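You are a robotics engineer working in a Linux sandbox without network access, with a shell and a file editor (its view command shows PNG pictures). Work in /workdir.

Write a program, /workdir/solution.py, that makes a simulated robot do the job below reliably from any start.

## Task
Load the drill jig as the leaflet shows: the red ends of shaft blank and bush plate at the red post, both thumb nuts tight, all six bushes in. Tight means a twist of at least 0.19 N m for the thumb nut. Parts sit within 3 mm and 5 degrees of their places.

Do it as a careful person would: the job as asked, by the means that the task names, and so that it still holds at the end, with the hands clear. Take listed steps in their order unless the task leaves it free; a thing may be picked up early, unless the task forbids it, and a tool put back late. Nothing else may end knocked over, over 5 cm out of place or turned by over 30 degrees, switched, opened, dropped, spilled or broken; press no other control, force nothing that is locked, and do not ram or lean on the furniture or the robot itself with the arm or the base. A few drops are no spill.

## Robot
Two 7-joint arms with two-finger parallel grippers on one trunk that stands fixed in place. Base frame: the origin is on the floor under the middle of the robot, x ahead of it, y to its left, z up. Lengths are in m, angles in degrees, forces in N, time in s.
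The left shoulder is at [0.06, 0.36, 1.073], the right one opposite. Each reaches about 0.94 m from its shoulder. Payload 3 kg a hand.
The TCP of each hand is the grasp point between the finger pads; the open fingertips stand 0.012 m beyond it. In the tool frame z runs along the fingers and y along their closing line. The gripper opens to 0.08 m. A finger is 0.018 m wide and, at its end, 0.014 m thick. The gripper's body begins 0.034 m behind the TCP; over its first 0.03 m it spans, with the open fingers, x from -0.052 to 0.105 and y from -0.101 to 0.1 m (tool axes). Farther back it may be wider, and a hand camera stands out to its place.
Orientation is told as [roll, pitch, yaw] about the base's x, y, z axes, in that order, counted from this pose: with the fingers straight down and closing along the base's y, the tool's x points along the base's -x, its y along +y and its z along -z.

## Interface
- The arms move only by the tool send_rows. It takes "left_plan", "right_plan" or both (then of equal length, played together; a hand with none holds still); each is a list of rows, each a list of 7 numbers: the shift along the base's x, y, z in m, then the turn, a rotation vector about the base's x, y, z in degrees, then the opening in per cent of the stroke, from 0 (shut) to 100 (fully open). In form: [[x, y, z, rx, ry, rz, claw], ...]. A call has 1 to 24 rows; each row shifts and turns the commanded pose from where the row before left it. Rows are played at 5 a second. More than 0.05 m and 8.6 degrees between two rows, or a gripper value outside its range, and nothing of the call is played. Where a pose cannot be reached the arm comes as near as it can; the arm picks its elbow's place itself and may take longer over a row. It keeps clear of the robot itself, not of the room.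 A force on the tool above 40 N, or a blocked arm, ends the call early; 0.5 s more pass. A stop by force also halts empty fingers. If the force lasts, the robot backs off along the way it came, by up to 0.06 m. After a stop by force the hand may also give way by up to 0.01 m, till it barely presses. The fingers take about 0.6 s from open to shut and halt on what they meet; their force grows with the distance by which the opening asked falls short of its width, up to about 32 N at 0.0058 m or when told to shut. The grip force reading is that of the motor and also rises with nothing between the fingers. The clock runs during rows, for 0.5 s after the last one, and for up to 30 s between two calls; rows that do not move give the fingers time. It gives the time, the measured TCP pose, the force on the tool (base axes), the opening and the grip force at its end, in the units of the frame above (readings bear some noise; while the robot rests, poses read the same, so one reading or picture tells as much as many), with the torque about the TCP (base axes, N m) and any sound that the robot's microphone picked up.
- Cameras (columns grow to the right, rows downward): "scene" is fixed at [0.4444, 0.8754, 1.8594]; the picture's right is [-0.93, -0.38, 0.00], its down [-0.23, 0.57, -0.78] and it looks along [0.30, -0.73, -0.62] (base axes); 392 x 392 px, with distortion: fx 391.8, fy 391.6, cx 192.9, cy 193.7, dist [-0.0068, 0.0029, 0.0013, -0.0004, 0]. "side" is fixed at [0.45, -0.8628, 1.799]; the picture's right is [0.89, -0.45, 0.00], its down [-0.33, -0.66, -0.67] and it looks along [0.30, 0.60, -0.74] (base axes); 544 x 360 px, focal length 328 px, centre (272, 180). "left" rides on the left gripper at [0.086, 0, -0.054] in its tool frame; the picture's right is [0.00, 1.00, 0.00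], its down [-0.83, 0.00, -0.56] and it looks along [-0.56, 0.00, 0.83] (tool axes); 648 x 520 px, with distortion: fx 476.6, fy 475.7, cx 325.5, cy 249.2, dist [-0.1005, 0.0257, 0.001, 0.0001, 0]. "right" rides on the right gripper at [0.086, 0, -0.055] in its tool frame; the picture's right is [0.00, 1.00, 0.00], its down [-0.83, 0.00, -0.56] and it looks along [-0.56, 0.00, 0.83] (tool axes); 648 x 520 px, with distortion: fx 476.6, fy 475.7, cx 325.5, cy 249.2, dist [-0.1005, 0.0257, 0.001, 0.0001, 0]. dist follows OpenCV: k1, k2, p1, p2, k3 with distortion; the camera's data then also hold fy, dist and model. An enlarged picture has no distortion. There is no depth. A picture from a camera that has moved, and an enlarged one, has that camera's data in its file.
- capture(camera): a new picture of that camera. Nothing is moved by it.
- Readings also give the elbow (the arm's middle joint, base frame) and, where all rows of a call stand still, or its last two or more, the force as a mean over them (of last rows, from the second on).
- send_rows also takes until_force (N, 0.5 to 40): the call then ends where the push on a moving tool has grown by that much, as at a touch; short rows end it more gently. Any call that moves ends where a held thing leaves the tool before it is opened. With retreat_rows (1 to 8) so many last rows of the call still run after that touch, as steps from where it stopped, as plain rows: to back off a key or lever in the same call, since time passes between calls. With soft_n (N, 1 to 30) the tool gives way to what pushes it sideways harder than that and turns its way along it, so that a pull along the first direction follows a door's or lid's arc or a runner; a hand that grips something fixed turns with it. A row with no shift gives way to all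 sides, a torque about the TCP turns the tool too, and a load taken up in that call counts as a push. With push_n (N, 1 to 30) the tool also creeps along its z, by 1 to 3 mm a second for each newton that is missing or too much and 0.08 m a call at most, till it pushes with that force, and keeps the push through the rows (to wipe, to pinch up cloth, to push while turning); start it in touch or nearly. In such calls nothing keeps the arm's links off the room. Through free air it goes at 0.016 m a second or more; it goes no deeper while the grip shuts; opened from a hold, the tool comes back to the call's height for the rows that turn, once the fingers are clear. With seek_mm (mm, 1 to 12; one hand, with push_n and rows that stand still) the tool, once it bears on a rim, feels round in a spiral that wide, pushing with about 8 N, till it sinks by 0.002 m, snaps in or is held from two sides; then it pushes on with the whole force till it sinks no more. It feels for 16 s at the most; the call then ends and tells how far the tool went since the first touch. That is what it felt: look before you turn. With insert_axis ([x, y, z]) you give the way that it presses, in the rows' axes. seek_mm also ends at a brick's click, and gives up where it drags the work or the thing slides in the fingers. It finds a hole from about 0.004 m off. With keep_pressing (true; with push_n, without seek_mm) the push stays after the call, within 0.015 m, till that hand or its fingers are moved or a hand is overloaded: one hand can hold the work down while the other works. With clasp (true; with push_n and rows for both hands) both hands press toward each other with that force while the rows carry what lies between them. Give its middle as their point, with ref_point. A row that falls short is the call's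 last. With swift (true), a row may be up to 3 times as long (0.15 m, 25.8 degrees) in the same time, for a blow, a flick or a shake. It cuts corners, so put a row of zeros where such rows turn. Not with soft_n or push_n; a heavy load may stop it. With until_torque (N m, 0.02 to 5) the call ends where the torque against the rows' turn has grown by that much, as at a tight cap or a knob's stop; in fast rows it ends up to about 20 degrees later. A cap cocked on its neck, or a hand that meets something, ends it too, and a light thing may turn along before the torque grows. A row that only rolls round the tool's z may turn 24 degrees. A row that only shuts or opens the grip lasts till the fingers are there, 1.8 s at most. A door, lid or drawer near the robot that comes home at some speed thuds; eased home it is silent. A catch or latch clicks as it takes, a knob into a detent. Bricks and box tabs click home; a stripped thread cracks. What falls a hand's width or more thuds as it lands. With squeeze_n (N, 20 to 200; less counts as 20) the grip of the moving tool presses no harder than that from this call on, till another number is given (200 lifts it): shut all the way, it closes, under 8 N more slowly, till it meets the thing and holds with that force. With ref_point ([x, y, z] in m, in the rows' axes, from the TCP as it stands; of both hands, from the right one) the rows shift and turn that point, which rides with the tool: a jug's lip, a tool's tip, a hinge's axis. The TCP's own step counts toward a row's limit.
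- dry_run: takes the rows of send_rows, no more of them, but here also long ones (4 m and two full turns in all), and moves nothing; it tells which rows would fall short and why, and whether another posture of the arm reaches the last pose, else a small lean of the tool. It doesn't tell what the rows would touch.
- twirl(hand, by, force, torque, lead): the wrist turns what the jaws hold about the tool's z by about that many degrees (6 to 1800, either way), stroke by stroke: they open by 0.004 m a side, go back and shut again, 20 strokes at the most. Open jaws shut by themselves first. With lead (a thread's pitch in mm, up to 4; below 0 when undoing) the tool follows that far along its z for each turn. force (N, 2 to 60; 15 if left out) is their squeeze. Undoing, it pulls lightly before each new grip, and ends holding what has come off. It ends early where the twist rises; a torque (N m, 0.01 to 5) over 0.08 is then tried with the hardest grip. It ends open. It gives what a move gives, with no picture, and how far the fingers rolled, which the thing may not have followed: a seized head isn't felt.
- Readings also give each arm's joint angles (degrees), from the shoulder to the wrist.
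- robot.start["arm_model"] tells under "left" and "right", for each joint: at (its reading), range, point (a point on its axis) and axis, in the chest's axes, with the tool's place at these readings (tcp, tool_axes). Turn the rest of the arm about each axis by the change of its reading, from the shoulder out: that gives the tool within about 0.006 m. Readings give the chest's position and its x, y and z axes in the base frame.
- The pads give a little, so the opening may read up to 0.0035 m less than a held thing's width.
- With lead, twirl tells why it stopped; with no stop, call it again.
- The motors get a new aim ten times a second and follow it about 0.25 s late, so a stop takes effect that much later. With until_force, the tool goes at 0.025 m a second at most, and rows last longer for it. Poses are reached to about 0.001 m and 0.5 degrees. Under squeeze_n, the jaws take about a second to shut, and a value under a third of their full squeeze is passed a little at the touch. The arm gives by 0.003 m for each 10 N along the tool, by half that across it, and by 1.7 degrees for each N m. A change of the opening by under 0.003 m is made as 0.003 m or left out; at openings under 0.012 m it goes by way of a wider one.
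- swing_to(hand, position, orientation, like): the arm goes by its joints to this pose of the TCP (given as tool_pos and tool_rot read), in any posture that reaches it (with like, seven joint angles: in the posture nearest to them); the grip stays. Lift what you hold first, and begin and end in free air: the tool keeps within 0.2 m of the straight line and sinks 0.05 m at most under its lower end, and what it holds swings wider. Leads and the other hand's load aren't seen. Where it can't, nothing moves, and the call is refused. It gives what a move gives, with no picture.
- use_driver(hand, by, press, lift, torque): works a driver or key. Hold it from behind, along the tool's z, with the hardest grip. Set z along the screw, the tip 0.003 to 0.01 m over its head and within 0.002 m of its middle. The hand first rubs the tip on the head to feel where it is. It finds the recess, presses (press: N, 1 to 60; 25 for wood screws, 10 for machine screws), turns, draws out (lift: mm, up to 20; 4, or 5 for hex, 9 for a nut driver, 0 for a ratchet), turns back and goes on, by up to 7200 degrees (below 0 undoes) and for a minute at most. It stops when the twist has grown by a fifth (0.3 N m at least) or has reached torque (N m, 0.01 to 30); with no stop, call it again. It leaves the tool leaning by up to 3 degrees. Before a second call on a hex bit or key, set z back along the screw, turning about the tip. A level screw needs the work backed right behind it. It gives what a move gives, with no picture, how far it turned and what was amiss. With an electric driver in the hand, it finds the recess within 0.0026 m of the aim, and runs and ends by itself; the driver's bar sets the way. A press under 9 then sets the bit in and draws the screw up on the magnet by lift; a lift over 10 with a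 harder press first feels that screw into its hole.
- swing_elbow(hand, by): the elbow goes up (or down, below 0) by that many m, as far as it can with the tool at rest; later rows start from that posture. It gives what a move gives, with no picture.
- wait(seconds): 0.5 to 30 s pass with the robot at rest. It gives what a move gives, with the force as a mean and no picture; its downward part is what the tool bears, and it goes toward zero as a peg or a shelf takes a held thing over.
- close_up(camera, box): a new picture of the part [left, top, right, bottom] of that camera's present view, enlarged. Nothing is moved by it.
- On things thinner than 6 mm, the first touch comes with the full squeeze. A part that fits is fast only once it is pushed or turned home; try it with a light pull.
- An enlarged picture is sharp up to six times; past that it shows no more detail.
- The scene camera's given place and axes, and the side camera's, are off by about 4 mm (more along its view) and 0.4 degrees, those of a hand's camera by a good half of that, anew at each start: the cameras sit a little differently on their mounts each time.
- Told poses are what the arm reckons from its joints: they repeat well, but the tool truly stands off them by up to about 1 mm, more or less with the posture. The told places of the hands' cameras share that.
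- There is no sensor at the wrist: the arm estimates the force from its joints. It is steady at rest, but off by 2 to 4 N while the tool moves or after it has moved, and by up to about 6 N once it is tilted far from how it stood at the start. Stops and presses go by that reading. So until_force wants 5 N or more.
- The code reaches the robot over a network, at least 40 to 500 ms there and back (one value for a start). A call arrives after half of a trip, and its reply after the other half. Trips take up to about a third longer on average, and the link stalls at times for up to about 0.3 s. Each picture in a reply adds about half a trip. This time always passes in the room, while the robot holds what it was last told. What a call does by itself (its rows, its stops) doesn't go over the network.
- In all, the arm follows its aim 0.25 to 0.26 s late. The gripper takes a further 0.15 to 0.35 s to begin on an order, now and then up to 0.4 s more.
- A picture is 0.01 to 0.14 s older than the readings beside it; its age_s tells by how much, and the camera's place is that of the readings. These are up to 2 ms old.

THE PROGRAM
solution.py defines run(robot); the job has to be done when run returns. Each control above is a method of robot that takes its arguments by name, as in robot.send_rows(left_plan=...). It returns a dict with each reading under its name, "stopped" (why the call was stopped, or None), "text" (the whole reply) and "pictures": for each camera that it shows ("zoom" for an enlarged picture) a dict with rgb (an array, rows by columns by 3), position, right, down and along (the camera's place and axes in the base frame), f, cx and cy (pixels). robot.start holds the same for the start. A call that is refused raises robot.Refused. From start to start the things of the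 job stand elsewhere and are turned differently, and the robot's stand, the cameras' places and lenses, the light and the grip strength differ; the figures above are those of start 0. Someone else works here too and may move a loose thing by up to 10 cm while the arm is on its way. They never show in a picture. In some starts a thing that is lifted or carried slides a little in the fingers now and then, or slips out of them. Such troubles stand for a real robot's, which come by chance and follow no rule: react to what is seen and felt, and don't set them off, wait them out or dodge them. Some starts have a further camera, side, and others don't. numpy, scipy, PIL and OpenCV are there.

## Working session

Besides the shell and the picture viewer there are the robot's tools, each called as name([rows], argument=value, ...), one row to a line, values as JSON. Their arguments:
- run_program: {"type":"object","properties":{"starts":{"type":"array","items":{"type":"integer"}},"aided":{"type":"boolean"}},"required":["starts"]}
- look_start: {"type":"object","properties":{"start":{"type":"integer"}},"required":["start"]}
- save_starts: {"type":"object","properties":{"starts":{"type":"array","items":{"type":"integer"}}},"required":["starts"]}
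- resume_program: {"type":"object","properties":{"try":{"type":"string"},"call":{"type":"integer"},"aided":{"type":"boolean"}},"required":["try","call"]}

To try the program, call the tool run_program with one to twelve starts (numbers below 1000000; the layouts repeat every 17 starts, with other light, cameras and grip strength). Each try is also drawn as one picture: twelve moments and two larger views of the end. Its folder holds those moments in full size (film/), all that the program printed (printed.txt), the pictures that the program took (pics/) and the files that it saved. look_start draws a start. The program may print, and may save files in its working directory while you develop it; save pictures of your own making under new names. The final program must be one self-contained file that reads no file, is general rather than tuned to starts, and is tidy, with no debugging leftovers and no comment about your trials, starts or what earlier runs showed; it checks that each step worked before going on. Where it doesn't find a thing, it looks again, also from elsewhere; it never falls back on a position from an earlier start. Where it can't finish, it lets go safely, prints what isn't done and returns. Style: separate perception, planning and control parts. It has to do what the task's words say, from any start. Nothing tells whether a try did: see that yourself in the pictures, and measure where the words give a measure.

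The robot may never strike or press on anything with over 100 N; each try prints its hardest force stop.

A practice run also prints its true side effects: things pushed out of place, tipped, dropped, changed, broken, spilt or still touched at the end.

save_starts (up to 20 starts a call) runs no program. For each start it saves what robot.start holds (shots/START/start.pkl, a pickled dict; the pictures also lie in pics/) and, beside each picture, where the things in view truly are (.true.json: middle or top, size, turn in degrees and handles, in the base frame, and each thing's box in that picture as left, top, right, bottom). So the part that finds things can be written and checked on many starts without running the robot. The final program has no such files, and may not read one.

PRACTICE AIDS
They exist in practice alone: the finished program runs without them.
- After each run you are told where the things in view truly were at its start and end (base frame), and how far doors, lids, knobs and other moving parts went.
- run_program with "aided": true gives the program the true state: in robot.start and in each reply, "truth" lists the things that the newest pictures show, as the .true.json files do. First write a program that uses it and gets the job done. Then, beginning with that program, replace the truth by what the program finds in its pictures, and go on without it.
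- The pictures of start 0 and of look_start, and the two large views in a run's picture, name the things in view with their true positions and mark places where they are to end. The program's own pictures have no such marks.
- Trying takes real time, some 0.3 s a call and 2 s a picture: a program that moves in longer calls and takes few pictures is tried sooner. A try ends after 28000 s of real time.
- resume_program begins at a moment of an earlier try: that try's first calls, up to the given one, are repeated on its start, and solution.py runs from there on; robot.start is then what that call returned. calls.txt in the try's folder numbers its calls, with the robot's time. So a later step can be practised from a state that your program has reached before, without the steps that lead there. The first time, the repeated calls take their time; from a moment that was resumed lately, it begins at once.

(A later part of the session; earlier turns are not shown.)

```bash
cd /workdir; cat src/30_survey.py src/40_bench.py
```

```text
# ======================================================================================
# Perception: plans of the bench, and finding things in them
# ======================================================================================

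CELL = 2 * MM
TALLEST = 76 * MM
SURE_BY, LEAST_SUPPORT, LEAST_HELD_SUPPORT = 0.2, 0.5, 0.35


class Grid:
    """Square cells over a part of the bench."""

    def __init__(self, low, high, cell=CELL):
        self.low, self.cell = np.array(low[:2], float), cell
        self.shape = tuple(np.round((np.array(high[:2]) - self.low) / cell).astype(int) + 1)
        self.places = self.low + cell * np.stack(np.indices(self.shape), axis=-1)

    def at_height(self, z):
        return np.dstack([self.places, np.full(self.shape, z)]).astype(np.float32)

    def cells_of(self, points):
        """An index of the cells under these points; those outside count to the rim."""
        cells = np.clip(np.rint((points[..., :2] - self.low) / self.cell), 0, np.array(self.shape) - 1)
        return cells[..., 0].astype(int), cells[..., 1].astype(int)


def grown(heights, margin):
    """The heights with each thing made wider by the margin."""
    reach = round(margin / CELL)
    offsets = np.indices((2 * reach + 1,) * 2) - reach
    return cv2.dilate(heights, (np.hypot(*offsets) < reach + 0.5).astype(np.uint8))


def colours_at(views, points):
    """The colour classes at these points as a mean over the views, and how many views show each."""
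    total = sum(sample(view.colours, view.project(points)) for view in views)
    return total[..., :-1] / np.maximum(total[..., -1:], 0.5), total[..., -1]


def bench_level(views, grid, levels):
    """The bench's height: the views agree best on the outlines of things about a centimetre over it."""
    def blur(z):
        colours, count = colours_at(views, grid.at_height(z + 10 * MM))
        bench = colours[count > 1.9, BENCH]
        return (bench * (1 - bench)).mean() if len(bench) > 1000 else 1.0
    return min(levels, key=blur)


def carve_heights(views, grid, bench_z):
    """How high things may stand on each cell, and which cells are on the bench.

    Space through which the views see bare bench is empty; the rest is taken for solid.
    """
    heights = np.zeros(grid.shape, np.float32)
    for height in np.arange(0, TALLEST, 3 * MM):
        colours, count = colours_at(views, grid.at_height(bench_z + height))
        empty = colours[..., BENCH] * count > np.clip(0.25 * count, 0.6, 1.5)
        if height == 0:
            bare = empty
        standing = heights > height - 2 * MM if height > VEE_HEIGHT else True
        heights[~empty & standing] = height + 1.5 * MM
    front, right = (np.argmax(share > 0.6 * share.max()) + 3 for share in (bare.mean(axis=1), bare.mean(axis=0)))
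    area = np.zeros(grid.shape, bool)
    area[front:, right:] = True
    near_rim = ~ndimage.binary_erosion(area, iterations=15, border_value=1)
    return heights * (area & ~(near_rim & bare)), area


def patch(x0, x1, y0, y1):
    return block((x0 * MM, y0 * MM, 0), (x1 * MM, y1 * MM, 0))


def ring(inner, outer):
    return disc(outer * MM, inner * MM)


def surround(x, y, near, far):
    """A band round a rectangle of these half sizes (mm)."""
    points = patch(-x - far, x + far, -y - far, y + far)
    return points[np.any(np.abs(points[:, :2]) > np.array([x + near, y + near]) * MM, axis=1)]


# What each kind looks like from above: heights at which to look, the step in yaw, the least
# score that counts, and a list of weight, colour class and region.
PATTERNS = {
    JIG: ((16,), 2, 0.6, [(0.35, PLAIN, patch(-145, 105, -25, 25)), (0.35, RED, patch(114, 143, -25, -13)),
                          (0.3, BENCH, surround(155, 33, 5, 12))]),
    PLATE: ((12,), 1.5, 0.5, [(0.4, BLUE, patch(-147, 90, -14, 14)), (0.3, RED, patch(94, 114, -14, 14)),
                              (0.3, BENCH, surround(149, 16, 3, 8))]),
    SHAFT: ((19, 5), 1.5, 0.6, [(0.3, PLAIN, patch(-123, 92, -3, 3)), (0.4, RED, patch(97, 123, -2, 2)),
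                                (0.3, BENCH, surround(15, 4, 3, 8) + 110 * MM * X)]),
    RACK: ((15,), 3, 0.6, [(0.6, DARK, patch(-50, 50, -32, 32)), (0.4, BENCH, surround(52, 34, 4, 10))]),
    STAND: ((20,), 3, 0.7, [(0.3, DARK, ring(0, 9)), (0.3, BRIGHT, ring(13, 17)),
                            (0.2, BRIGHT, patch(-15, 15, -105, 105)), (0.2, BENCH, patch(-32, -24, -110, 110)),
                            (-0.3, BENCH, patch(20, 60, -105, 105))]),
    VEE: ((30,), 15, 0.6, [(0.6, DARK, patch(-13, 13, -16, 16)), (0.4, BENCH, surround(15, 18, 8, 14))]),
    NUT: ((14,), 360, 0.35, [(0.8, BRASS, ring(0, 11)), (0.3, BRIGHT, ring(6, 11)), (-0.8, BRASS, ring(17, 21)),
                             (0.2, BENCH, ring(17, 21))]),
    BUSH: ((20, 25, 12), 360, 0.25, [(1, BRIGHT, ring(0, 7)), (-1, BRIGHT, ring(12, 15)),
                                     (-1, BRASS, ring(0, 15))]),
}


def match_pattern(kind, views, grid, bench_z, most):
    """The likeliest places of a kind of thing, best first, each as a pose on the bench and a score."""
    heights, yaw_step, least, regions = PATTERNS[kind]
    half = math.ceil(max(np.linalg.norm(points, axis=1).max() for *_, points in regions) / grid.cell)
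    stencil = Grid(-half * grid.cell * np.ones(2), half * grid.cell * np.ones(2), grid.cell)
    best, best_yaw = np.zeros(grid.shape), np.zeros(grid.shape)
    for height in heights:
        colours, _ = colours_at(views, grid.at_height(bench_z + height * MM))
        for yaw in np.arange(0, 360 / min(len(kind.spins), 2), yaw_step):
            score = 0
            for weight, colour, points in regions:
                kernel = np.zeros(stencil.shape, np.float32)
                np.add.at(kernel, stencil.cells_of(points @ turn(Z, yaw).T), weight / len(points))
                score += cv2.filter2D(colours[..., colour], -1, kernel, borderType=cv2.BORDER_CONSTANT)
            best_yaw[score > best] = yaw
            best = np.maximum(best, score)
    found = []
    while len(found) < most and best.max() > least:
        cell = np.unravel_index(best.argmax(), grid.shape)
        found.append((Pose([*grid.places[cell], bench_z], turn(Z, best_yaw[cell])), best.max()))
        best[np.linalg.norm(grid.places - grid.places[cell], axis=2) < max(0.7 * half * grid.cell, 14 * MM)] = 0
    return found


@dataclass
class Looks:
    """How a kind of part is told from other things, whichever way it lies.

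    It is spotted by its mark, a blob of that colour and radius round a point in its own axes.
    A fit counts if it has the least share of the right colours and the least support.
    """
    colour: int
    mark_colour: int
    mark: np.ndarray
    radius: float
    least_share: float
    least_support: float


LOOKS = {
    VEE: Looks(DARK, DARK, VEE.middle, 11 * MM, 0.5, 0.65),
    NUT: Looks(BRASS, BRASS, NUT.middle, 6 * MM, 0.25, 0.6),
    BUSH: Looks(PLAIN, BRIGHT, BUSH.middle, 5 * MM, 0.4, 0.63),
    SHAFT: Looks(PLAIN, RED, 110 * MM * X, 4 * MM, 0.3, 0.42),
    PLATE: Looks(BLUE, RED, PLATE.middle + 104 * MM * X, 6 * MM, 0.3, 0.45),
}


def few_points(kind, count=80):
    return np.random.default_rng(0).choice(kind.skin, count)


def colour_share(kind, poses, views):
    """For each of a stack of poses, how much of the thing the views would show in its own colours."""
    looks, points = LOOKS[kind], few_points(kind)
    colours, _ = colours_at(views, poses.each(points - np.clip(points - kind.middle, -1 * MM, 1 * MM)))
    if kind in SMALL_KINDS:
        return colours[..., looks.colour].mean(axis=1)
    marked = abs(points[:, 0] - looks.mark[0]) < 12 * MM
    return colours[:, ~marked, looks.colour].mean(axis=1) * colours[:, marked, looks.mark_colour].mean(axis=1)


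def mark_spots(kind, views, grid, bench_z, floors, ceilings, most=14):
    """The places between floors and ceilings where the views agree best on a blob like the kind's mark.

    A view that shows bare bench there speaks against it more than one that shows something else, which may hide it.
    """
    looks, heights, layers = LOOKS[kind], np.arange(2, 90, 3) * MM, []
    for height in heights:
        colours, _ = colours_at(views, grid.at_height(bench_z + height))
        layers.append(2 * colours[..., looks.mark_colour] / (1 + colours[..., looks.mark_colour] + colours[..., BENCH]))
    space, size = np.dstack(layers), looks.radius / np.array([grid.cell, grid.cell, 3 * MM])
    free = (floors[..., None] < heights) & (heights < ceilings[..., None])
    around = ndimage.gaussian_filter(space, 2 * size)
    score = ndimage.gaussian_filter(space * free, 0.6 * size, mode="constant") - around
    peaks = np.argwhere((score == ndimage.maximum_filter(score, 7)) & (score > 0.12) & free)
    peaks = sorted(peaks, key=lambda peak: -score[tuple(peak)])[:most]
    return [np.array([*grid.places[i, j], bench_z + heights[k]]) for i, j, k in peaks]


@dataclass(eq=False)
class Thing:
    """support is the share of its edges that the views of it confirm; nan if they show too little to tell."""
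    kind: Kind
    pose: Pose
    support: float = math.nan
    seated: bool = False

    @property
    def middle(self):
        return self.pose(self.kind.middle)

    @property
    def mark(self):
        return self.pose(LOOKS[self.kind].mark)

    @property
    def upright(self):
        return self.pose.rot[2, 2] > 0.98


def support_of(thing):
    return thing.support


def level_axes(pose):
    """Upright axes with the pose's heading."""
    return turn(Z, heading(pose.axis(0)))


def fit_thing(kind, views, pose, reaches_mm=COARSE_MM, slack=(5, 5, 1, 0, 0, 10), hidden=None):
    """The thing at the pose near this one that suits the views best."""
    body = Body(kind.edges, pose, slack, level_axes(pose), kind.middle, hidden)
    fit_bodies(views, [body], reaches_mm)
    return Thing(kind, body.pose, body.support if body.seen >= 12 else math.nan)


def fit_held(kind, view, hold):
    """A held thing's pose in the tool's axes, if it is near this one; it may have slid or swivelled on the pads."""
    tool, fits = view.tool, []
    slack = 1, 0.3, 1.5, 0.3, 3, 0.3
    for drop, swivel in ((0, 0), (3, 0), (0, 7), (0, -7), (3, 7), (3, -7), (6, 0)):
        start = (tool @ Pose(0 * Z, turn(Y, swivel)) @ hold).shifted(-drop * MM * Z)
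        body = Body(kind.edges, start, slack, tool.rot, hold.local(6 * MM * Z))
        fit_bodies([view], [body], FINE_MM)
        fits.append((body.support - 0.1 * bool(fits), tool.inverse() @ body.pose))
        if fits[0][0] > 0.8:
            break
    support, pose = max(fits, key=lambda fit: fit[0])
    return pose if support > LEAST_HELD_SUPPORT else None


def resting_poses(kind, rest, place):
    """The poses, one for each distinct heading, of a thing that rests like this on that place."""
    rot, height = rest
    if kind.spins is ANY_SPIN and abs(rot[2, 2]) > 0.99:
        yaws = [0]
    else:
        yaws = range(0, 180 if abs(rot[2, 2]) > 0.99 else 360, 30)
    rots = [turn(Z, yaw) @ rot for yaw in yaws]
    return [Pose(place + height * Z - rot @ kind.middle, rot) for rot in rots]


class Bench:
    """What stands on the bench: the things that are known by shape, and the heights of all else."""

    def __init__(self, jig, z):
        self.jig, self.z = jig, z
        self.grid = Grid(jig.middle - [0.28, 0.44, 0], jig.middle + [0.24, 0.5, 0])
        self.things, self.surveys = [jig], 0
        self.clutter = np.zeros(self.grid.shape, np.float32)
        self.area = np.ones(self.grid.shape, bool)

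    def heights_of(self, things):
        heights = np.zeros(self.grid.shape, np.float32)
        for thing in things:
            points = thing.pose(thing.kind.skin)
            np.maximum.at(heights, self.grid.cells_of(points), points[:, 2] - self.z)
        return heights

    def heights(self, without=None):
        return np.maximum(self.clutter, self.heights_of(t for t in self.things if t is not without))

    def outline(self, things, margin):
        return grown(self.heights_of(things), margin) > 0

    def loose(self, kind):
        return [thing for thing in self.things if thing.kind is kind and not thing.seated]

    def add(self, thing):
        """Know a thing by its shape from now on, and no longer as clutter."""
        self.things.append(thing)
        self.clutter[self.outline([thing], 6 * MM)] = 0
        lone = ndimage.grey_opening(self.clutter, size=(5, 5))
        np.copyto(self.clutter, lone, where=self.outline([thing], 14 * MM))
        on_cradle = thing.kind is SHAFT and abs(thing.middle[2] - self.z - SHAFT.rests[0][1]) < 3 * MM
        if on_cradle and not self.loose(CRADLE):
            self.add(Thing(CRADLE, Pose([*thing.middle[:2], self.z], thing.pose.rot)))

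    def remap(self, views):
        """Take in the views of a survey: the heights, the roller stand and the rack."""
        heights, area = carve_heights(views, self.grid, self.z)
        if self.surveys:
            self.clutter = np.minimum(self.clutter, heights)
        else:
            self.clutter, self.area, self.things = heights, area, []
            self.add(self.jig)
            for pose, _ in match_pattern(STAND, views, self.grid, self.z, 1):
                self.add(Thing(STAND, pose))
        for pose, _ in match_pattern(RACK, views, self.grid, self.z, 1):
            self.things = [thing for thing in self.things if thing.kind is not RACK]
            self.add(fit_thing(RACK, views, pose))

    def floor_under(self, place):
        """The height of the bench, or of the flat thing that lies on it, at a place."""
        floors = self.heights_of(thing for thing in self.things if thing.kind in (JIG, RACK, STAND, PLATE))
        return self.z + floors[self.grid.cells_of(place)]

    def fallen(self, thing):
        """The thing on the floor right under where it was."""
        height = self.floor_under(thing.middle) + thing.kind.rests[0][1]
        return Thing(thing.kind, thing.pose.shifted(min(height - thing.middle[2], 0) * Z))

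    def hidden_by_others(self, thing=None):
        """A test of which points the other known things hide from an eye."""
        tops = self.z + self.heights_of(other for other in self.things if other is not thing)

        def hidden(eye, points):
            rays = points[:, None] + unit(eye - points)[:, None] * np.arange(2, 90, 2)[:, None] * MM
            return np.any(tops[self.grid.cells_of(rays)] > rays[..., 2], axis=1)
        return hidden

    def candidates(self, kind, views):
        """The unexplained places that look like this kind of thing: as it usually lies, then any other way."""
        stand = grown(self.heights_of(thing for thing in self.things if thing.kind is STAND), 8 * MM)
        tall = np.maximum(ndimage.grey_opening(self.clutter, size=(15, 15)), stand) > 50 * MM
        taken = tall | self.outline([thing for thing in self.things if thing.kind is not RACK], 3 * MM)
        for pose, _ in match_pattern(kind, views, self.grid, self.z, 16 if kind is BUSH else 6):
            cell = self.grid.cells_of(pose.pos)
            if self.area[cell] and not (taken[cell] and kind in SMALL_KINDS):
                yield Thing(kind, self.first_guess(kind, pose))
        known = self.heights_of(self.things)
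        floors, ceilings = grown(known, 2 * MM) + 1 * MM, grown(known, 14 * MM) + kind.size + 5 * MM
        alike = self.outline([thing for thing in self.things if thing.kind is kind], 0)
        floors[ndimage.binary_dilation(tall | alike | ~self.area, iterations=3)] = math.inf
        for spot in mark_spots(kind, views, self.grid, self.z, floors, ceilings):
            yield Thing(kind, Pose(spot - LOOKS[kind].mark))

    def first_guess(self, kind, pose):
        rise = kind.rests[0][1] - kind.middle[2]
        in_rack = kind is BUSH and self.floor_under(pose.pos) > self.z + 10 * MM
        return pose.shifted((rise + in_rack * (RACK_HEIGHT - SHANK_LENGTH)) * Z)

    def ways_to_rest(self, thing):
        """Lists of poses that a thing seen roughly here may have, the likelier lists first."""
        kind, place = thing.kind, np.array([*thing.middle[:2], self.z])
        seats = [self.jig.pose @ seat for step in STEPS if step.kind is kind for seat in step.seats]
        yield [seat for seat in seats if norm((seat(LOOKS[kind].mark) - thing.mark)[:2]) < 20 * MM]
        if kind not in SMALL_KINDS:
            for _, height in kind.rests:
                yield [Pose(place + (height - kind.middle[2]) * Z, level_axes(thing.pose))]
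            return
        floor = self.floor_under(place)
        if kind is BUSH and floor > self.z + 10 * MM:
            yield [Pose([*place[:2], floor - SHANK_LENGTH])]
        for rest in kind.rests:
            yield resting_poses(kind, rest, np.array([*place[:2], floor]))

    def ways_to_fall(self, thing, views, draws):
        """Poses at random in which a thing with its mark about here could lie on or lean against the others."""
        kind = thing.kind
        count, kept = (1000, 250) if kind in SMALL_KINDS else (20000, 80)
        leans = {VEE: (90, 180), SHAFT: (25, 0), PLATE: (20, 60)}.get(kind, (180, 0))
        rots = Rotation.from_euler("ZYX", draws.uniform(-1, 1, (count, 3)) * [180, *leans], degrees=True).as_matrix()
        poses = Pose(thing.mark + draws.normal(0, 4.5 * MM, (count, 3)) - rots @ LOOKS[kind].mark, rots)
        points = poses.each(few_points(kind))
        sunk = self.z + self.heights_of(self.things)[self.grid.cells_of(points)] - points[..., 2]
        poses.pos[:, 2] += np.quantile(sunk, 0.97, axis=1)
        shares = colour_share(kind, poses, views) if kind is not BUSH else np.zeros(count)
        return [poses[index] for index in np.argsort(-shares)[:kept]]

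    def could_be(self, fit, views):
        """Whether a fit has its kind's colours, and is neither sunk into something nor a known thing over again."""
        kind = fit.kind
        return (all(norm(other.middle - fit.middle) > 12 * MM for other in self.things if other.kind is kind)
                and fit.pose(kind.skin)[:, 2].min() > self.z - 3 * MM
                and (kind is NUT or fit.middle[2] > self.floor_under(fit.middle) - 3 * MM)
                and colour_share(kind, fit.pose[None], views)[0] > LOOKS[kind].least_share)

    def fits_of(self, kind, poses, views, **options):
        hidden = self.hidden_by_others()
        fits = [fit_thing(kind, views, pose, hidden=hidden, **options) for pose in poses]
        return [fit for fit in fits if fit.support > 0.2 and self.could_be(fit, views)]

    def tumbled_fits(self, thing, views):
        """Fits that are free to lean any way: from many poses at random, then from more round the best."""
        kind, draws = thing.kind, np.random.default_rng(self.surveys)
        slack = np.array({SHAFT: (5, 5, 5, 0, 3, 3), PLATE: (5, 5, 5, 15, 3, 3)}.get(kind, (5, 5, 5, 15, 15, 15)))
        poses, fits = self.ways_to_fall(thing, views, draws), []
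        for reaches_mm in ((7, 5, 3, *FINE_MM), COARSE_MM, FINE_MM):
            fits += self.fits_of(kind, poses, views, reaches_mm=reaches_mm, slack=slack)
            fits.sort(key=support_of, reverse=True)
            poses = [nudged(fit.pose, draws.normal(0, 0.5, 6) * in_si(slack), level_axes(fit.pose), fit.middle)
                     for fit in fits[:8] for _ in range(5)]
        return fits

    def recognise(self, thing, views):
        """The best fit to the views of a thing that was seen roughly here, or None if it isn't there."""
        kind, fits = thing.kind, []
        for poses in self.ways_to_rest(thing):
            fits += self.fits_of(kind, poses, views)
            if any(fit.support > LOOKS[kind].least_support + SURE_BY for fit in fits):
                break
        else:
            to_beat = max(map(support_of, fits), default=0) + 0.08
            fits += [fit for fit in self.tumbled_fits(thing, views) if fit.support > to_beat]
        return max((fit for fit in fits if fit.support > LOOKS[kind].least_support), key=support_of, default=None)

    def correction(self, view):
        """The small shift that takes the jig to where this view shows it: the arm errs with its posture."""
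        plates = [thing for thing in self.things if thing.kind is PLATE and thing.seated]
        base = plates[0] if plates else self.jig
        hidden = self.hidden_by_others(base) if not plates else None
        seen = fit_thing(base.kind, [view], base.pose, FINE_MM, (0.7, 0.7, 0.5, 0, 0, 0.15), hidden)
        return seen.pose @ base.pose.inverse() if seen.support > 0.3 else Pose(0 * Z)

    def seat_of(self, thing, seats):
        """The seat that a thing has come to lie in, if any. A nut has yet to be tightened."""
        for seat, spin in product(seats, thing.kind.spins if thing.kind is not NUT else ()):
            pose = self.jig.pose @ seat @ Pose(0 * Z, turn(Z, spin))
            if norm(pose.pos - thing.pose.pos) < 1.5 * MM and angle_between(pose.axis(2), thing.pose.axis(2)) < 3:
                if thing.kind.spins is ANY_SPIN or angle_apart(pose, thing.pose) < 3:
                    return seat
        return None

    def distance_to_jig(self, thing):
        x, y, _ = abs(self.jig.pose.local(thing.middle))
        return math.hypot(max(x - POST_X, 0), y)


def locate_jig(views, rough):
    """Measure the jig and the bench's level, and calibrate the camera on the way. None if that fails."""
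    grid = Grid(rough.pos - [0.1, 0.16, 0], rough.pos + [0.06, 0.16, 0])
    z = bench_level(views, grid, rough.pos[2] + np.arange(-24, 25, 3) * MM)
    grid, slack = Grid(rough.pos - [0.26, 0.3, 0], rough.pos + [0.12, 0.3, 0]), (10, 10, 10, 0, 0, 3)
    bodies = [Body(kind.edges, pose, slack)
              for kind in (JIG, PLATE) for pose, _ in match_pattern(kind, views, grid, z, 1)]
    if not bodies or bodies[0].edges is not JIG.edges:
        return None
    jig, guess = bodies[0], bodies[0].pose
    fit_bodies(views, bodies, (6, 5, *COARSE_MM), calibrate=True)
    starts = [jig.pose] + [Pose([*guess.pos[:2], jig.pose.pos[2]], turn(Z, yaw) @ guess.rot) for yaw in (-2, 0, 2)]
    jig.pose = max((fit_thing(JIG, views, pose) for pose in starts), key=lambda fit: fit.support).pose
    fit_bodies(views, bodies, FINE_MM, calibrate=True)
    return Bench(Thing(JIG, jig.pose, seated=True), jig.pose.pos[2]) if jig.support > 0.4 else None


def is_seated(thing, views, seat, bench):
    """Whether the views show the thing well within the tolerance of this seat."""
    fit = fit_thing(thing.kind, views, seat, FINE_MM, (0.6, 0.6, 1.5, 1, 1, 1), bench.hidden_by_others(thing))
    near = norm(fit.middle - seat(thing.kind.middle)) < 2 * MM and angle_apart(fit.pose, seat) < 3
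    return near and fit.support > 0.42
```

```bash
cd /workdir; cat src/50_plan.py src/60_arm.py
```

```text
# ======================================================================================
# Planning: grips, clearance and reach
# ======================================================================================

STROKE, FINGER_REACH = 80 * MM, 12 * MM
ROOMS_TO_PICK, ROOM_TO_LET_GO = ((4 * MM, 0.0), (2 * MM, 2.5)), 2.2 * MM
# Coming closer to something than a margin, and lower over it than the headroom, costs that much.
MARGINS, MARGIN_COSTS = np.array([12, 8, 4, 2, 0]) * MM, np.array([0.5, 1.5, 4.0, 14.0, math.inf])
FINGER_HEADROOM, BODY_HEADROOM = 0.9 * MM, np.array([8, 6, 4, 2.5, 1.5]) * MM
TRAVEL_HEADROOM, ROUGH_STRIDE = 12 * MM, 23
DETOUR_COST, EASY_COST, WORST_COST = 4.0, 17.0, 85.0


def hand_body():
    """Points on the palm, the camera and the wrist, in the tool's axes."""
    palm = blocks(((-20, -101, -95), (20, 101, -34.5)), step=6 * MM)
    palm[:, 0] *= np.interp(palm[:, 2], (-90 * MM, -34.5 * MM), (1.6, 1.0))
    lens = block((-13 * MM, -13 * MM, -25 * MM), (13 * MM, 13 * MM, 0), 5 * MM) @ turn(Y, -34).T
    rest = blocks(((-53, -16, -80), (-29, 16, -45)), ((25, -13, -90), (80, 13, -63)), step=6 * MM)
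    return np.vstack([palm, lens + [84 * MM, 0, -56 * MM], rest, drum(45 * MM, -0.2, -0.105, 12 * MM)])


HAND_BODY = hand_body()
FINGERS = np.vstack([block(*box, 3.5 * MM) for box in finger_boxes(2 * MM)])
FINGER_SHIFTS = np.sign(FINGERS) * Y / 2


def finger_skin(gap, stride=1):
    """Points on the fingers at an opening, or at each of an array of openings."""
    return FINGERS[::stride] + np.multiply.outer(gap - 2 * MM, FINGER_SHIFTS[::stride])


@dataclass(eq=False)
class Grip:
    """A way to hold a thing: the tool's pose in the thing's axes, and the width between the pads.

    With sweep, the tool stands that far off the thing's middle, and the fingers draw it in.
    A grip that isn't firm may let the thing swivel, and serves only to carry it to a free spot.
    """
    tool: Pose
    width: float
    cost: float
    sweep: float = 0.0
    firm: bool = True

    @property
    def least_gap(self):
        """With the fingers closer than this, the thing isn't held this way."""
        return self.width - 3.5 * MM if self.firm else 5 * MM

    def gap(self, room):
        return self.width + 2 * (self.sweep + room)

    def gaps(self, room):
        """The openings that the fingers go through as they close."""
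        return np.linspace(self.gap(room), self.width, 2 if np.max(self.sweep) > 3 * MM else 1)


def round_grips(radius, z0, z1):
    """Grips across a round wall that reaches from z0 to z1."""
    wall = np.linspace(z0, z1, 20)[:, None] * Z
    tilts = np.array([6, 12, 21, 30, 38, 45, 52, 60, 69, 90, 135, 142, 150])
    for tilt, back, aside in product([0, *tilts, *-tilts, 180], np.arange(2, 13, 1.5), (0, 3, -3, 6, -6, 8.5, -8.5)):
        rot = hand_rot(0, tilt)
        tool = Pose(wall.mean(axis=0) - rot @ [aside * MM, 0, back * MM], rot)
        x, _, z = tool.local(wall).T / MM
        held = ((np.abs(x) < 8.6) & (z < 11.6)).mean() * (z1 - z0) / MM
        if held > 4.2:
            cost = 0.25 * max(8 - held, 0) ** 2 + min(abs(tilt) / 15, 3) + abs(aside) / 4 + 0.1 * abs(back - 6.5)
            yield Grip(tool, 2 * radius, cost)


def vee_grips():
    for yaw, half, cost in ((0, VEE_HALF[1], 0), (90, VEE_HALF[0], 2)):
        for tilt, back, aside in product(range(-180, 180, 5), (8, 11, 14, 17), (0, 5, -5)):
            rot = hand_rot(yaw, tilt)
            tool = Pose(VEE.middle - rot @ [aside * MM, 0, back * MM], rot)
            shallow = 0.05 * (back - 10) ** 2
            yield Grip(tool, 2 * half, cost + shallow + abs(aside) / 4 + min(abs(tilt) / 3, 12))


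def bar_grips(heights_mm, width):
    for yaw, along, (index, height) in product((0, 180), range(-48, 49, 8), enumerate(heights_mm)):
        yield Grip(Pose([along * MM, 0, height * MM], hand_rot(yaw)), width, (along / 14) ** 2 + index ** 2)


def pinches(thing, rot, draws, count=80):
    """A stack of grips on a small thing, with the tool turned like this; the tools are in the base frame."""
    points = thing.pose(thing.kind.skin) @ rot
    low, high = points[:, 1].min(), points[:, 1].max()
    patches = points[points[:, 1] < low + 0.15 * MM], points[points[:, 1] > high - 0.15 * MM]
    ends = [patch.mean(axis=0) for patch in patches]
    aside, back, sweep = draws.uniform(-1, 1, (3, count))
    sweep *= abs(sweep) * (5 if thing.upright else 10) * MM
    tcps = (ends[0] + ends[1]) / 2 + np.stack([8 * MM * aside, sweep, 6 * MM * back - 8 * MM], axis=1)
    on_pads = [np.minimum(9 * MM - abs(patch[:, :1] - tcps[:, 0]), 12 * MM - (patch[:, 2:] - tcps[:, 2]))
               for patch in patches]
    inside = np.minimum(*(on_pad.max(axis=0) for on_pad in on_pads)) / MM
    cost = 4 + angle_between(ends[1] - ends[0], Y) / 8 + angle_between(rot[:, 2], -Z) / 15 + abs(sweep) / (3 * MM)
    cost += np.where(inside > 1.5, 0.4 * np.maximum(4 - inside, 0) ** 2, math.inf) + 12 * (thing.kind is VEE)
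    return Grip(Pose(tcps @ rot.T, [rot] * count), np.full(count, high - low), cost, abs(sweep), firm=False)


def by_cost(grips):
    return sorted(grips, key=lambda grip: grip.cost)


GRIPS = {
    VEE: by_cost(vee_grips()),
    SHAFT: by_cost(bar_grips((4, 6.5, 8.5), 2 * SHAFT_RADIUS)),
    PLATE: by_cost(bar_grips((14.5, 17, 20), 2 * PLATE_HALF[1])),
    NUT: by_cost(round_grips(NUT_RADIUS, HUB_HEIGHT + 0.7 * MM, NUT_HEIGHT - 0.7 * MM)),
    BUSH: by_cost(round_grips(HEAD_RADIUS, SHANK_LENGTH + 0.7 * MM, BUSH_HEIGHT - 0.7 * MM)),
}
TURNING_GRIPS = [grip for grip in GRIPS[NUT] if grip.tool.rot[2, 2] < -0.999 and abs(grip.tool.pos[0]) < 1 * MM]


@dataclass(eq=False)
class Step:
    """A step of the leaflet.

    seats are in the jig's axes, in the order to fill them. A thing first meets the jig at entry
    over its seat, is pushed in with push newtons, and may be let go any of shorts over its seat.
    """
    kind: Kind
    seats: list
    grips: list
    entry: float
    push: float
    shorts: tuple = (0.0,)


STEPS = [
    Step(VEE, [Pose([x, 0, POCKET_FLOOR]) for x in POCKET_X], GRIPS[VEE], DECK_TOP - POCKET_FLOOR, 10),
    Step(SHAFT, [Pose([0, 0, SHAFT_LEVEL])], GRIPS[SHAFT], GROOVE - 2 * MM, 7),
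    Step(PLATE, [Pose([0, 0, SHOULDER_TOP])], GRIPS[PLATE], STUD_TOP - SHOULDER_TOP, 15),
    Step(NUT, [Pose([x, 0, PLATE_TOP]) for x in (POST_X, -POST_X)], TURNING_GRIPS, STUD_TOP - PLATE_TOP, 8,
         (THREAD_LENGTH,)),
    Step(BUSH, [Pose([x, 0, PLATE_TOP - SHANK_LENGTH]) for x in BUSH_HOLE_X], GRIPS[BUSH], SHANK_LENGTH, 10,
         (0.0, 2 * MM, 4 * MM)),
]


class Reach:
    """Which tool poses suit the arm."""

    WRIST_BACK, WRIST_ASIDE, WRIST_RADIUS = 0.207, 0.088, 0.07

    def __init__(self, shoulder):
        self.shoulder = shoulder

    def wrist(self, tool):
        """Where the forearm ends."""
        along = tool.axis(2)
        behind = tool.pos - self.WRIST_BACK * along
        inward = self.shoulder - behind
        return behind + self.WRIST_ASIDE * unit(inward - (inward * along).sum(axis=-1, keepdims=True) * along)

    def middle_yaw(self, tool):
        """The yaw at which the last joint is in the middle of its range."""
        return heading(tool.pos - self.shoulder) + 45

    def angles(self, tool):
        """The tool's yaw, tilt and roll; of the yaws a full turn apart, the one that the last joint can give."""
        angles, middle = hand_angles(tool.rot), self.middle_yaw(tool)
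        angles[0] = middle + wrap(angles[0] - middle)
        return angles

    def stretch(self, tool):
        return np.linalg.norm(self.wrist(tool) - self.shoulder, axis=-1)

    def between(self, start, goal, shares):
        """Poses on the way from start to goal; it is straight unless that leads out of reach."""
        first, last = self.angles(start), self.angles(goal)
        most = max(0.68, self.stretch(start), self.stretch(goal))
        poses = [Pose(start.pos + share * (goal.pos - start.pos), hand_rot(*(first + share * (last - first))))
                 for share in shares]
        return [pose.shifted(max(self.stretch(pose) - most, 0) * unit(self.shoulder - self.wrist(pose)) * [1, 1, 0])
                for pose in poses]

    def cost(self, tool):
        stretch = self.stretch(tool)
        twist = abs(wrap(heading(tool.axis(1)) - 90 - self.middle_yaw(tool)))
        cost = np.maximum(stretch - 0.66, 0) / (10 * MM) + np.maximum(twist - 135, 0) / 10
        return np.where((0.2 < stretch) & (stretch < 0.703) & (twist < 158), cost, math.inf)

    def view_of(self, camera, point, yaw, tilt, distance):
        """A tool pose that shows point, as near to this yaw and tilt as the arm can do."""
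        ways = product(range(-180, 180, 15), (0, 12, -12, 24))
        poses = [(camera.tool_to_see(point, hand_rot(yaw + more_yaw, tilt + more_tilt), distance),
                  abs(more_yaw) / 60 + abs(more_tilt) / 4) for more_yaw, more_tilt in ways]
        pose, _ = min(poses, key=lambda way: way[1] + self.cost(way[0]))
        return pose if self.cost(pose) < math.inf else None


@dataclass(eq=False)
class Transfer:
    """A thing's way from source to target; both poses are spun to suit the grip.

    seat is the step's seat that target stands for, or None for a place on the bench.
    """
    grip: Grip
    source: Pose
    target: Pose
    seat: Pose
    room: float
    short: float
    cost: float

    @property
    def pick(self):
        return self.source @ self.grip.tool

    @property
    def way_up(self):
        """The direction that the fingers come from: above, or along the faces of a thing that leans."""
        closing = self.pick.axis(1) * self.grip.firm
        return unit(Z - closing[2] * closing)


def cost_of(transfer):
    return transfer.cost if transfer else WORST_COST


class Planner:
    """Plans for one thing among the others as they now stand."""

    def __init__(self, bench, reach, thing=None):
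        self.bench, self.reach, self.thing = bench, reach, thing
        heights = bench.heights(without=thing)
        self.tops = np.stack([bench.z + grown(heights, margin) for margin in MARGINS], axis=-1)
        self.spins = np.array([turn(Z, spin) for spin in (thing.kind.spins if thing else (0,))])
        self.known_holds = {}

    def headroom(self, points):
        """For each margin, how far the lowest of these points is over what lies under it."""
        return (points[..., 2:] - self.tops[self.bench.grid.cells_of(points)]).min(axis=-2)

    def costs_of(self, tools, gaps, stride=1):
        """How awkward each of a stack of tool poses is; infinite if it is out of reach or touches something.

        A stride over one tries only some of the hand's points, and so gives a lower bound.
        """
        lean = np.degrees(np.arccos(np.clip(-tools.rot[:, 2, 2], -1, 1)))
        costs = self.reach.cost(tools) + np.maximum(lean - 35, 0) / 10 + 5 * abs(tools.rot[:, 2, 1])
        fingers = np.concatenate([finger_skin(gap, stride) for gap in gaps], axis=-2)
        for skin, least in ((fingers, FINGER_HEADROOM), (HAND_BODY[::stride], BODY_HEADROOM)):
            costs += np.where(self.headroom(tools.each(skin)) < least, MARGIN_COSTS, 0).sum(axis=1)
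        wrist_is_clear = self.headroom(self.reach.wrist(tools)[:, None])[:, 0] > self.reach.WRIST_RADIUS
        camera_looks_down = tools.rot[:, 2, 0] > -0.64
        return np.where(wrist_is_clear & camera_looks_down, costs, math.inf)

    def holds(self, pose, grip, room, lift=0.0, spun=True):
        """The best spins of a pose at which the hand has room for this grip: cost, spun pose and tool pose."""
        key = pose, grip, room, lift
        if key not in self.known_holds:
            self.known_holds[key] = list(self.find_holds(pose, grip, room, lift, spun))
        return self.known_holds[key]

    def find_holds(self, pose, grip, room, lift, spun):
        rots = pose.rot @ (self.spins if spun else self.spins[:1])
        ups = rots[:, 2] @ grip.tool.rot
        most_roll = 0.08 if grip.firm and len(self.spins) > 2 else 0.62
        rots = rots[(abs(ups[:, 1]) < most_roll) & (ups[:, 2] < -0.55)]
        if len(rots):
            tools = Pose(pose.pos + rots @ grip.tool.pos + lift * Z, rots @ grip.tool.rot)
            bounds = self.costs_of(tools, grip.gaps(room), ROUGH_STRIDE)
            best = [index for index in np.argsort(bounds)[:8] if bounds[index] < math.inf]
            for index, cost in zip(best, self.costs_of(tools[best], grip.gaps(room)) if best else ()):
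                if cost < math.inf:
                    yield cost, Pose(pose.pos, rots[index]), tools[index]

    def transfer(self, source, goals, grips, below, avoid=()):
        """The cheapest way from source to one of the goals that costs less than below, or None.

        A goal is a cost, a pose, how far over it the thing is let go, and the seat that it is.
        avoid lists tool poses that have failed before.
        """
        best, least = None, min((goal[0] for goal in goals), default=math.inf)
        for grip in grips:
            picks = [(grip.cost + more + cost + 10 * sum(are_alike(tool, other) for other in avoid), pose, tool, room)
                     for room, more in ROOMS_TO_PICK if grip.cost + more + least < below
                     for cost, pose, tool in self.holds(source, grip, room, spun=grip.firm)]
            picks = sorted(picks, key=lambda pick: pick[0])[:12]
            for goal_cost, pose, short, seat in goals:
                if not picks or picks[0][0] + goal_cost >= below:
                    continue
                for pick, place in product(picks, self.holds(pose, grip, ROOM_TO_LET_GO, short)):
                    twist = abs(wrap(heading(pick[2].axis(1)) - heading(place[2].axis(1))))
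                    cost = pick[0] + place[0] + goal_cost + twist / 360
                    if cost < below:
                        below, best = cost, Transfer(grip, pick[1], place[1], seat, pick[3], short, cost)
        return best

    def best_pinch(self, angles, draws):
        """The roomiest pinch with the tool at this yaw, tilt and roll: its cost, a lower bound of that, and itself."""
        stack = pinches(self.thing, hand_rot(*angles), draws)
        gaps = stack.gaps(ROOMS_TO_PICK[-1][0])
        bounds = stack.cost + self.costs_of(stack.tool, gaps, ROUGH_STRIDE)
        few = np.argsort(bounds)[:4 if bounds.min() < WORST_COST else 1]
        costs = stack.cost[few] + self.costs_of(stack.tool[few], gaps[:, few])
        index = few[costs.argmin()]
        tool = self.thing.pose.inverse() @ stack.tool[index]
        return costs.min(), bounds.min(), Grip(tool, stack.width[index], stack.cost[index], stack.sweep[index], False)

    @cached_property
    def roomy_pinches(self):
        """Pinches that have room, found by drawing many at random and then more round the best."""
        draws, found = np.random.default_rng(self.bench.surveys), []
        shares = draws.uniform(-1, 1, (2000, 3))
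        tries = shares * abs(shares) ** [0, 0.5, 1] * [180, 42, 28]
        for scatter in (6, 3, 0):
            found += [(*self.best_pinch(angles, draws), angles) for angles in tries]
            found.sort(key=lambda pinch: pinch[:2])
            tries = [angles + draws.normal(0, scatter, 3) for *_, angles in found[:40] for _ in range(15)]
        return by_cost(grip for cost, _, grip, _ in found[:300] if cost < WORST_COST)

    def free_spots(self, count=2):
        """Places on the bench, in easy reach, that have the most room round them."""
        bench, spots = self.bench, []
        room = ndimage.distance_transform_edt((self.tops[..., -1] < bench.z + 3 * MM) & bench.area) * CELL
        away = np.linalg.norm(bench.grid.places - self.thing.middle[:2], axis=2)
        stretch = np.linalg.norm(bench.grid.places - self.reach.shoulder[:2], axis=2)
        merit = np.minimum(room, 0.06) - 0.04 * away - 0.15 * np.maximum(stretch - 0.58, 0)
        while len(spots) < count:
            place = bench.grid.places[np.unravel_index(merit.argmax(), merit.shape)]
            merit[np.linalg.norm(bench.grid.places - place, axis=2) < 0.06] = -1
            spots.append(np.array([*place, bench.z]))
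        return spots

    def stopovers(self, step, goals, rests):
        """Goals on the bench from which the thing can go on to the goals, or can be turned further upright.

        A thing on its side is easiest to raise if its top points toward the robot.
        """
        found = []
        for spot, rest in product(self.free_spots(), rests):
            for pose in resting_poses(step.kind, rest, spot):
                onward = pose.rot[2, 2] > -0.1 and self.transfer(pose, goals, step.grips, EASY_COST)
                gain = pose.rot[2, 2] - self.thing.pose.rot[2, 2]
                if onward:
                    found.append((onward.cost, pose, 0.0, None))
                elif gain > -0.1 and not self.thing.upright:
                    away = pose.axis(2)[:2] @ unit((spot - self.reach.shoulder)[:2])
                    found.append((EASY_COST * (1 if gain > 0.3 else 2) + 4 * (1 + away), pose, 0.0, None))
        return sorted(found, key=lambda goal: goal[0])

    def goals_at(self, step, seats):
        return [(0.3 * rank + (short - step.shorts[0]) / MM, self.bench.jig.pose @ seat, short, seat)
                for rank, seat in enumerate(seats) for short in step.shorts]

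    def way_in(self, step, seats, avoid=()):
        """The thing's way straight to one of the seats, or None."""
        return self.transfer(self.thing.pose, self.goals_at(step, seats), step.grips, WORST_COST, avoid)

    def way_out(self, step, seats, below=WORST_COST, avoid=()):
        """A small thing's way to a better place to start from, or None."""
        kind, source, best = step.kind, self.thing.pose, None
        goals = self.goals_at(step, seats)[:6]
        rests = sorted(kind.ways_to_let_go, key=lambda rest: abs(rest[0][2, 2] - source.rot[2, 2]))
        tries = [(rests[:1], False), (rests[:1], True)]
        if not self.thing.upright:
            tries.append((rests[1:], False))
        for ways, with_pinches in tries:
            grips = self.roomy_pinches if with_pinches else GRIPS[kind]
            best = self.transfer(source, self.stopovers(step, goals, ways), grips, below, avoid) or best
            below = best.cost if best else below
            if below < EASY_COST - DETOUR_COST:
                break
        return best

    def next_move(self, step, seats, avoid=()):
        """The thing's way to one of the seats or, where that is too awkward, by way of a free spot."""
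        direct = self.way_in(step, seats, avoid)
        if step.kind not in SMALL_KINDS or cost_of(direct) < EASY_COST:
            return direct
        return self.way_out(step, seats, cost_of(direct) - DETOUR_COST * bool(direct), avoid) or direct

    def early_move(self, step):
        """A way out that the thing should take now, as the loaded jig would hem it in; or None."""
        done, later = STEPS[:STEPS.index(step)], copy.copy(self.bench)
        later.things = [thing for thing in later.things if all(thing.kind is not other.kind for other in done)]
        later.things += [Thing(other.kind, later.jig.pose @ seat) for other in done for seat in other.seats]
        cost = cost_of(Planner(later, self.reach, self.thing).next_move(step, step.seats))
        return self.way_out(step, step.seats, cost - DETOUR_COST) if cost > EASY_COST else None

    def touches(self, tool, gap):
        skin = np.vstack([finger_skin(gap), HAND_BODY])
        return self.reach.cost(tool) == math.inf or self.headroom(tool(skin))[-1] < -2 * MM

    def place_for(self, load):
        """Where to put down a load that can't go in: on a free spot, or else where it came from."""
        source, kind = load.transfer.source, self.thing.kind
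        places = []
        if kind in SMALL_KINDS:
            lowest = source(kind.skin)[:, 2].min()
            for spot, yaw in product(self.free_spots(), range(0, 360, 30)):
                pose = Pose(spot + (source.pos[2] - lowest) * Z, turn(Z, yaw) @ source.rot)
                tool = (pose @ load.hold.inverse()).shifted(2 * MM * Z)
                places.append((self.costs_of(tool[None], [load.transfer.grip.gap(ROOM_TO_LET_GO)])[0], pose))
        return min(places + [(WORST_COST, source)], key=lambda place: place[0])[1]

    def safe_height(self, tools, skin):
        """The least height of the tool at which a skin clears everything at all of these poses."""
        return max(tool.pos[2] - self.headroom(tool(skin))[0] for tool in tools) + TRAVEL_HEADROOM


def between_pads(hold, grip, kind):
    """A thing's pose in the tool's axes once the pads have centred it and turned it to lie flat on them."""
    if not grip.firm:
        return hold.shifted(-hold(kind.middle) * Y)
    touch = grip.tool(8 * MM * Z)
    rot = shortest_turn(hold.rot @ grip.tool.axis(1), Y) @ hold.rot
    return Pose(hold(touch) * [1, 0, 1] - rot @ touch, rot)


def are_alike(a, b):
    return norm(a.pos - b.pos) < 8 * MM and angle_apart(a, b) < 25


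# ======================================================================================
# Control: the arm
# ======================================================================================

ROW_TIME, MOST_ROWS = 0.2, 24
STILL = [0.0] * 6


class Arm:
    """One arm: its last readings, the pose it was last told, and straight moves from there."""

    def __init__(self, robot, side):
        self.robot, self.side = robot, side
        self.take_over(robot.start)
        self.opening = min(self.gap, STROKE)
        shoulder = np.array(robot.start["chest position"]) + robot.start["arm_model"][side]["point"][0]
        self.reach = Reach(shoulder)

    def read(self, reply):
        rot = Rotation.from_euler("xyz", reply[self.side + "_tool_rot"], degrees=True).as_matrix()
        self.pose = Pose(reply[self.side + "_tool_pos"], rot @ FINGERS_DOWN)
        self.gap, self.grip_force = reply[self.side + "_finger_gap"], reply[self.side + "_finger_force"]
        self.joints = np.array(reply[self.side + "_joint angles"])
        self.stopped, self.text = reply["stopped"], reply["text"]

    def take_over(self, reply):
        """After a call that moved the arm by itself, go on from where it now stands."""
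        self.read(reply)
        self.aim = self.pose

    def is_at(self, goal, within=1.5 * MM, degrees=0.8):
        return norm(self.pose.pos - goal.pos) < within and angle_apart(self.pose, goal) < degrees

    def rows_to(self, goals, speed, turn_speed):
        """Rows through the goal poses, easing in and out of each leg."""
        rows, at = [], self.aim
        for goal in goals:
            start, swing = at, norm(self.reach.angles(goal) - self.reach.angles(at))
            places = [pose.pos for pose in self.reach.between(start, goal, np.linspace(0, 1, 21))]
            length = 20 * np.linalg.norm(np.diff(places, axis=0), axis=1).max()
            count = max(1, math.ceil(max(length / speed, swing / turn_speed) / ROW_TIME))
            pace = np.ones(count) if count < 2 else np.array([0.3, 0.7] + [1] * (count - 2) + [0.7, 0.3])
            for to in self.reach.between(start, goal, np.cumsum(pace) / pace.sum()):
                rows.append([*(to.pos - at.pos), *turn_vector(to.rot @ at.rot.T)])
                at = to
        return rows

    def play(self, rows, **options):
        """Play rows; False if the robot ended them early."""
        claw = float(np.clip(100 * self.opening / STROKE, 0, 100))
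        for part in np.array_split(np.array(rows, float), math.ceil(len(rows) / MOST_ROWS)):
            options[self.side + "_plan"] = [[*row, claw] for row in part.tolist()]
            self.read(self.robot.send_rows(**options))
            if self.stopped:
                self.aim = self.pose
                return False
        return True

    def move(self, *goals, speed=0.2, turn_speed=38.0, **options):
        """Go through the goal poses; False if stopped on the way."""
        done = self.play(self.rows_to(goals, speed, turn_speed) + [STILL], **options)
        self.aim = goals[-1] if done and self.is_at(goals[-1]) else self.pose
        return done

    def settle_at(self, goal, within=0.4 * MM, degrees=0.25, tries=4):
        """Go to a goal close by, and work off what the joints' friction leaves."""
        if not self.is_at(goal) and not self.move(goal, speed=0.05):
            return False
        for _ in range(tries):
            if self.is_at(goal, within, degrees):
                break
            shift, spin = goal.pos - self.pose.pos, turn_vector(goal.rot @ self.pose.rot.T)
            gain = 1.0 if norm(shift) > 1.5 * MM else 0.7
            if not self.play([[*(gain * shift), *(gain * spin)], STILL]):
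                return False
        self.aim = goal
        return True

    def set_gap(self, gap):
        self.opening = gap
        self.play([STILL] * 3)

    def feel_down(self, goal, force, speed=0.02):
        """Go to a goal below; False if something was met before."""
        return self.move(goal, speed=speed, until_force=force)

    def seek_hole(self, push):
        self.play([STILL] * 3, push_n=push, seek_mm=4, insert_axis=[0, 0, -1])
        self.aim = self.pose

    def twist(self, degrees):
        """Turn slowly about the vertical, with the hardest grip."""
        self.opening = 0.0
        self.play([STILL] * 3, squeeze_n=200)
        self.play([[0, 0, 0, 0, 0, degrees / MOST_ROWS]] * MOST_ROWS)
        self.aim = self.pose

    def twirl(self, degrees, torque, lead):
        """Screw on what the fingers stand round. Gives how far they rolled till it took that torque, or None."""
        reply = self.robot.twirl(hand=self.side, by=degrees, force=40, torque=torque, lead=lead / MM)
        self.take_over(reply)
        self.opening = self.gap
        return abs(reply["fingers rolled"]) if "torque asked" in self.text else None

    def raise_elbow(self):
        """Bring the elbow back over the wrist if it has drifted aside."""
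        if abs(self.joints[2]) > 30:
            self.read(self.robot.swing_elbow(hand=self.side, by=0.2))
```

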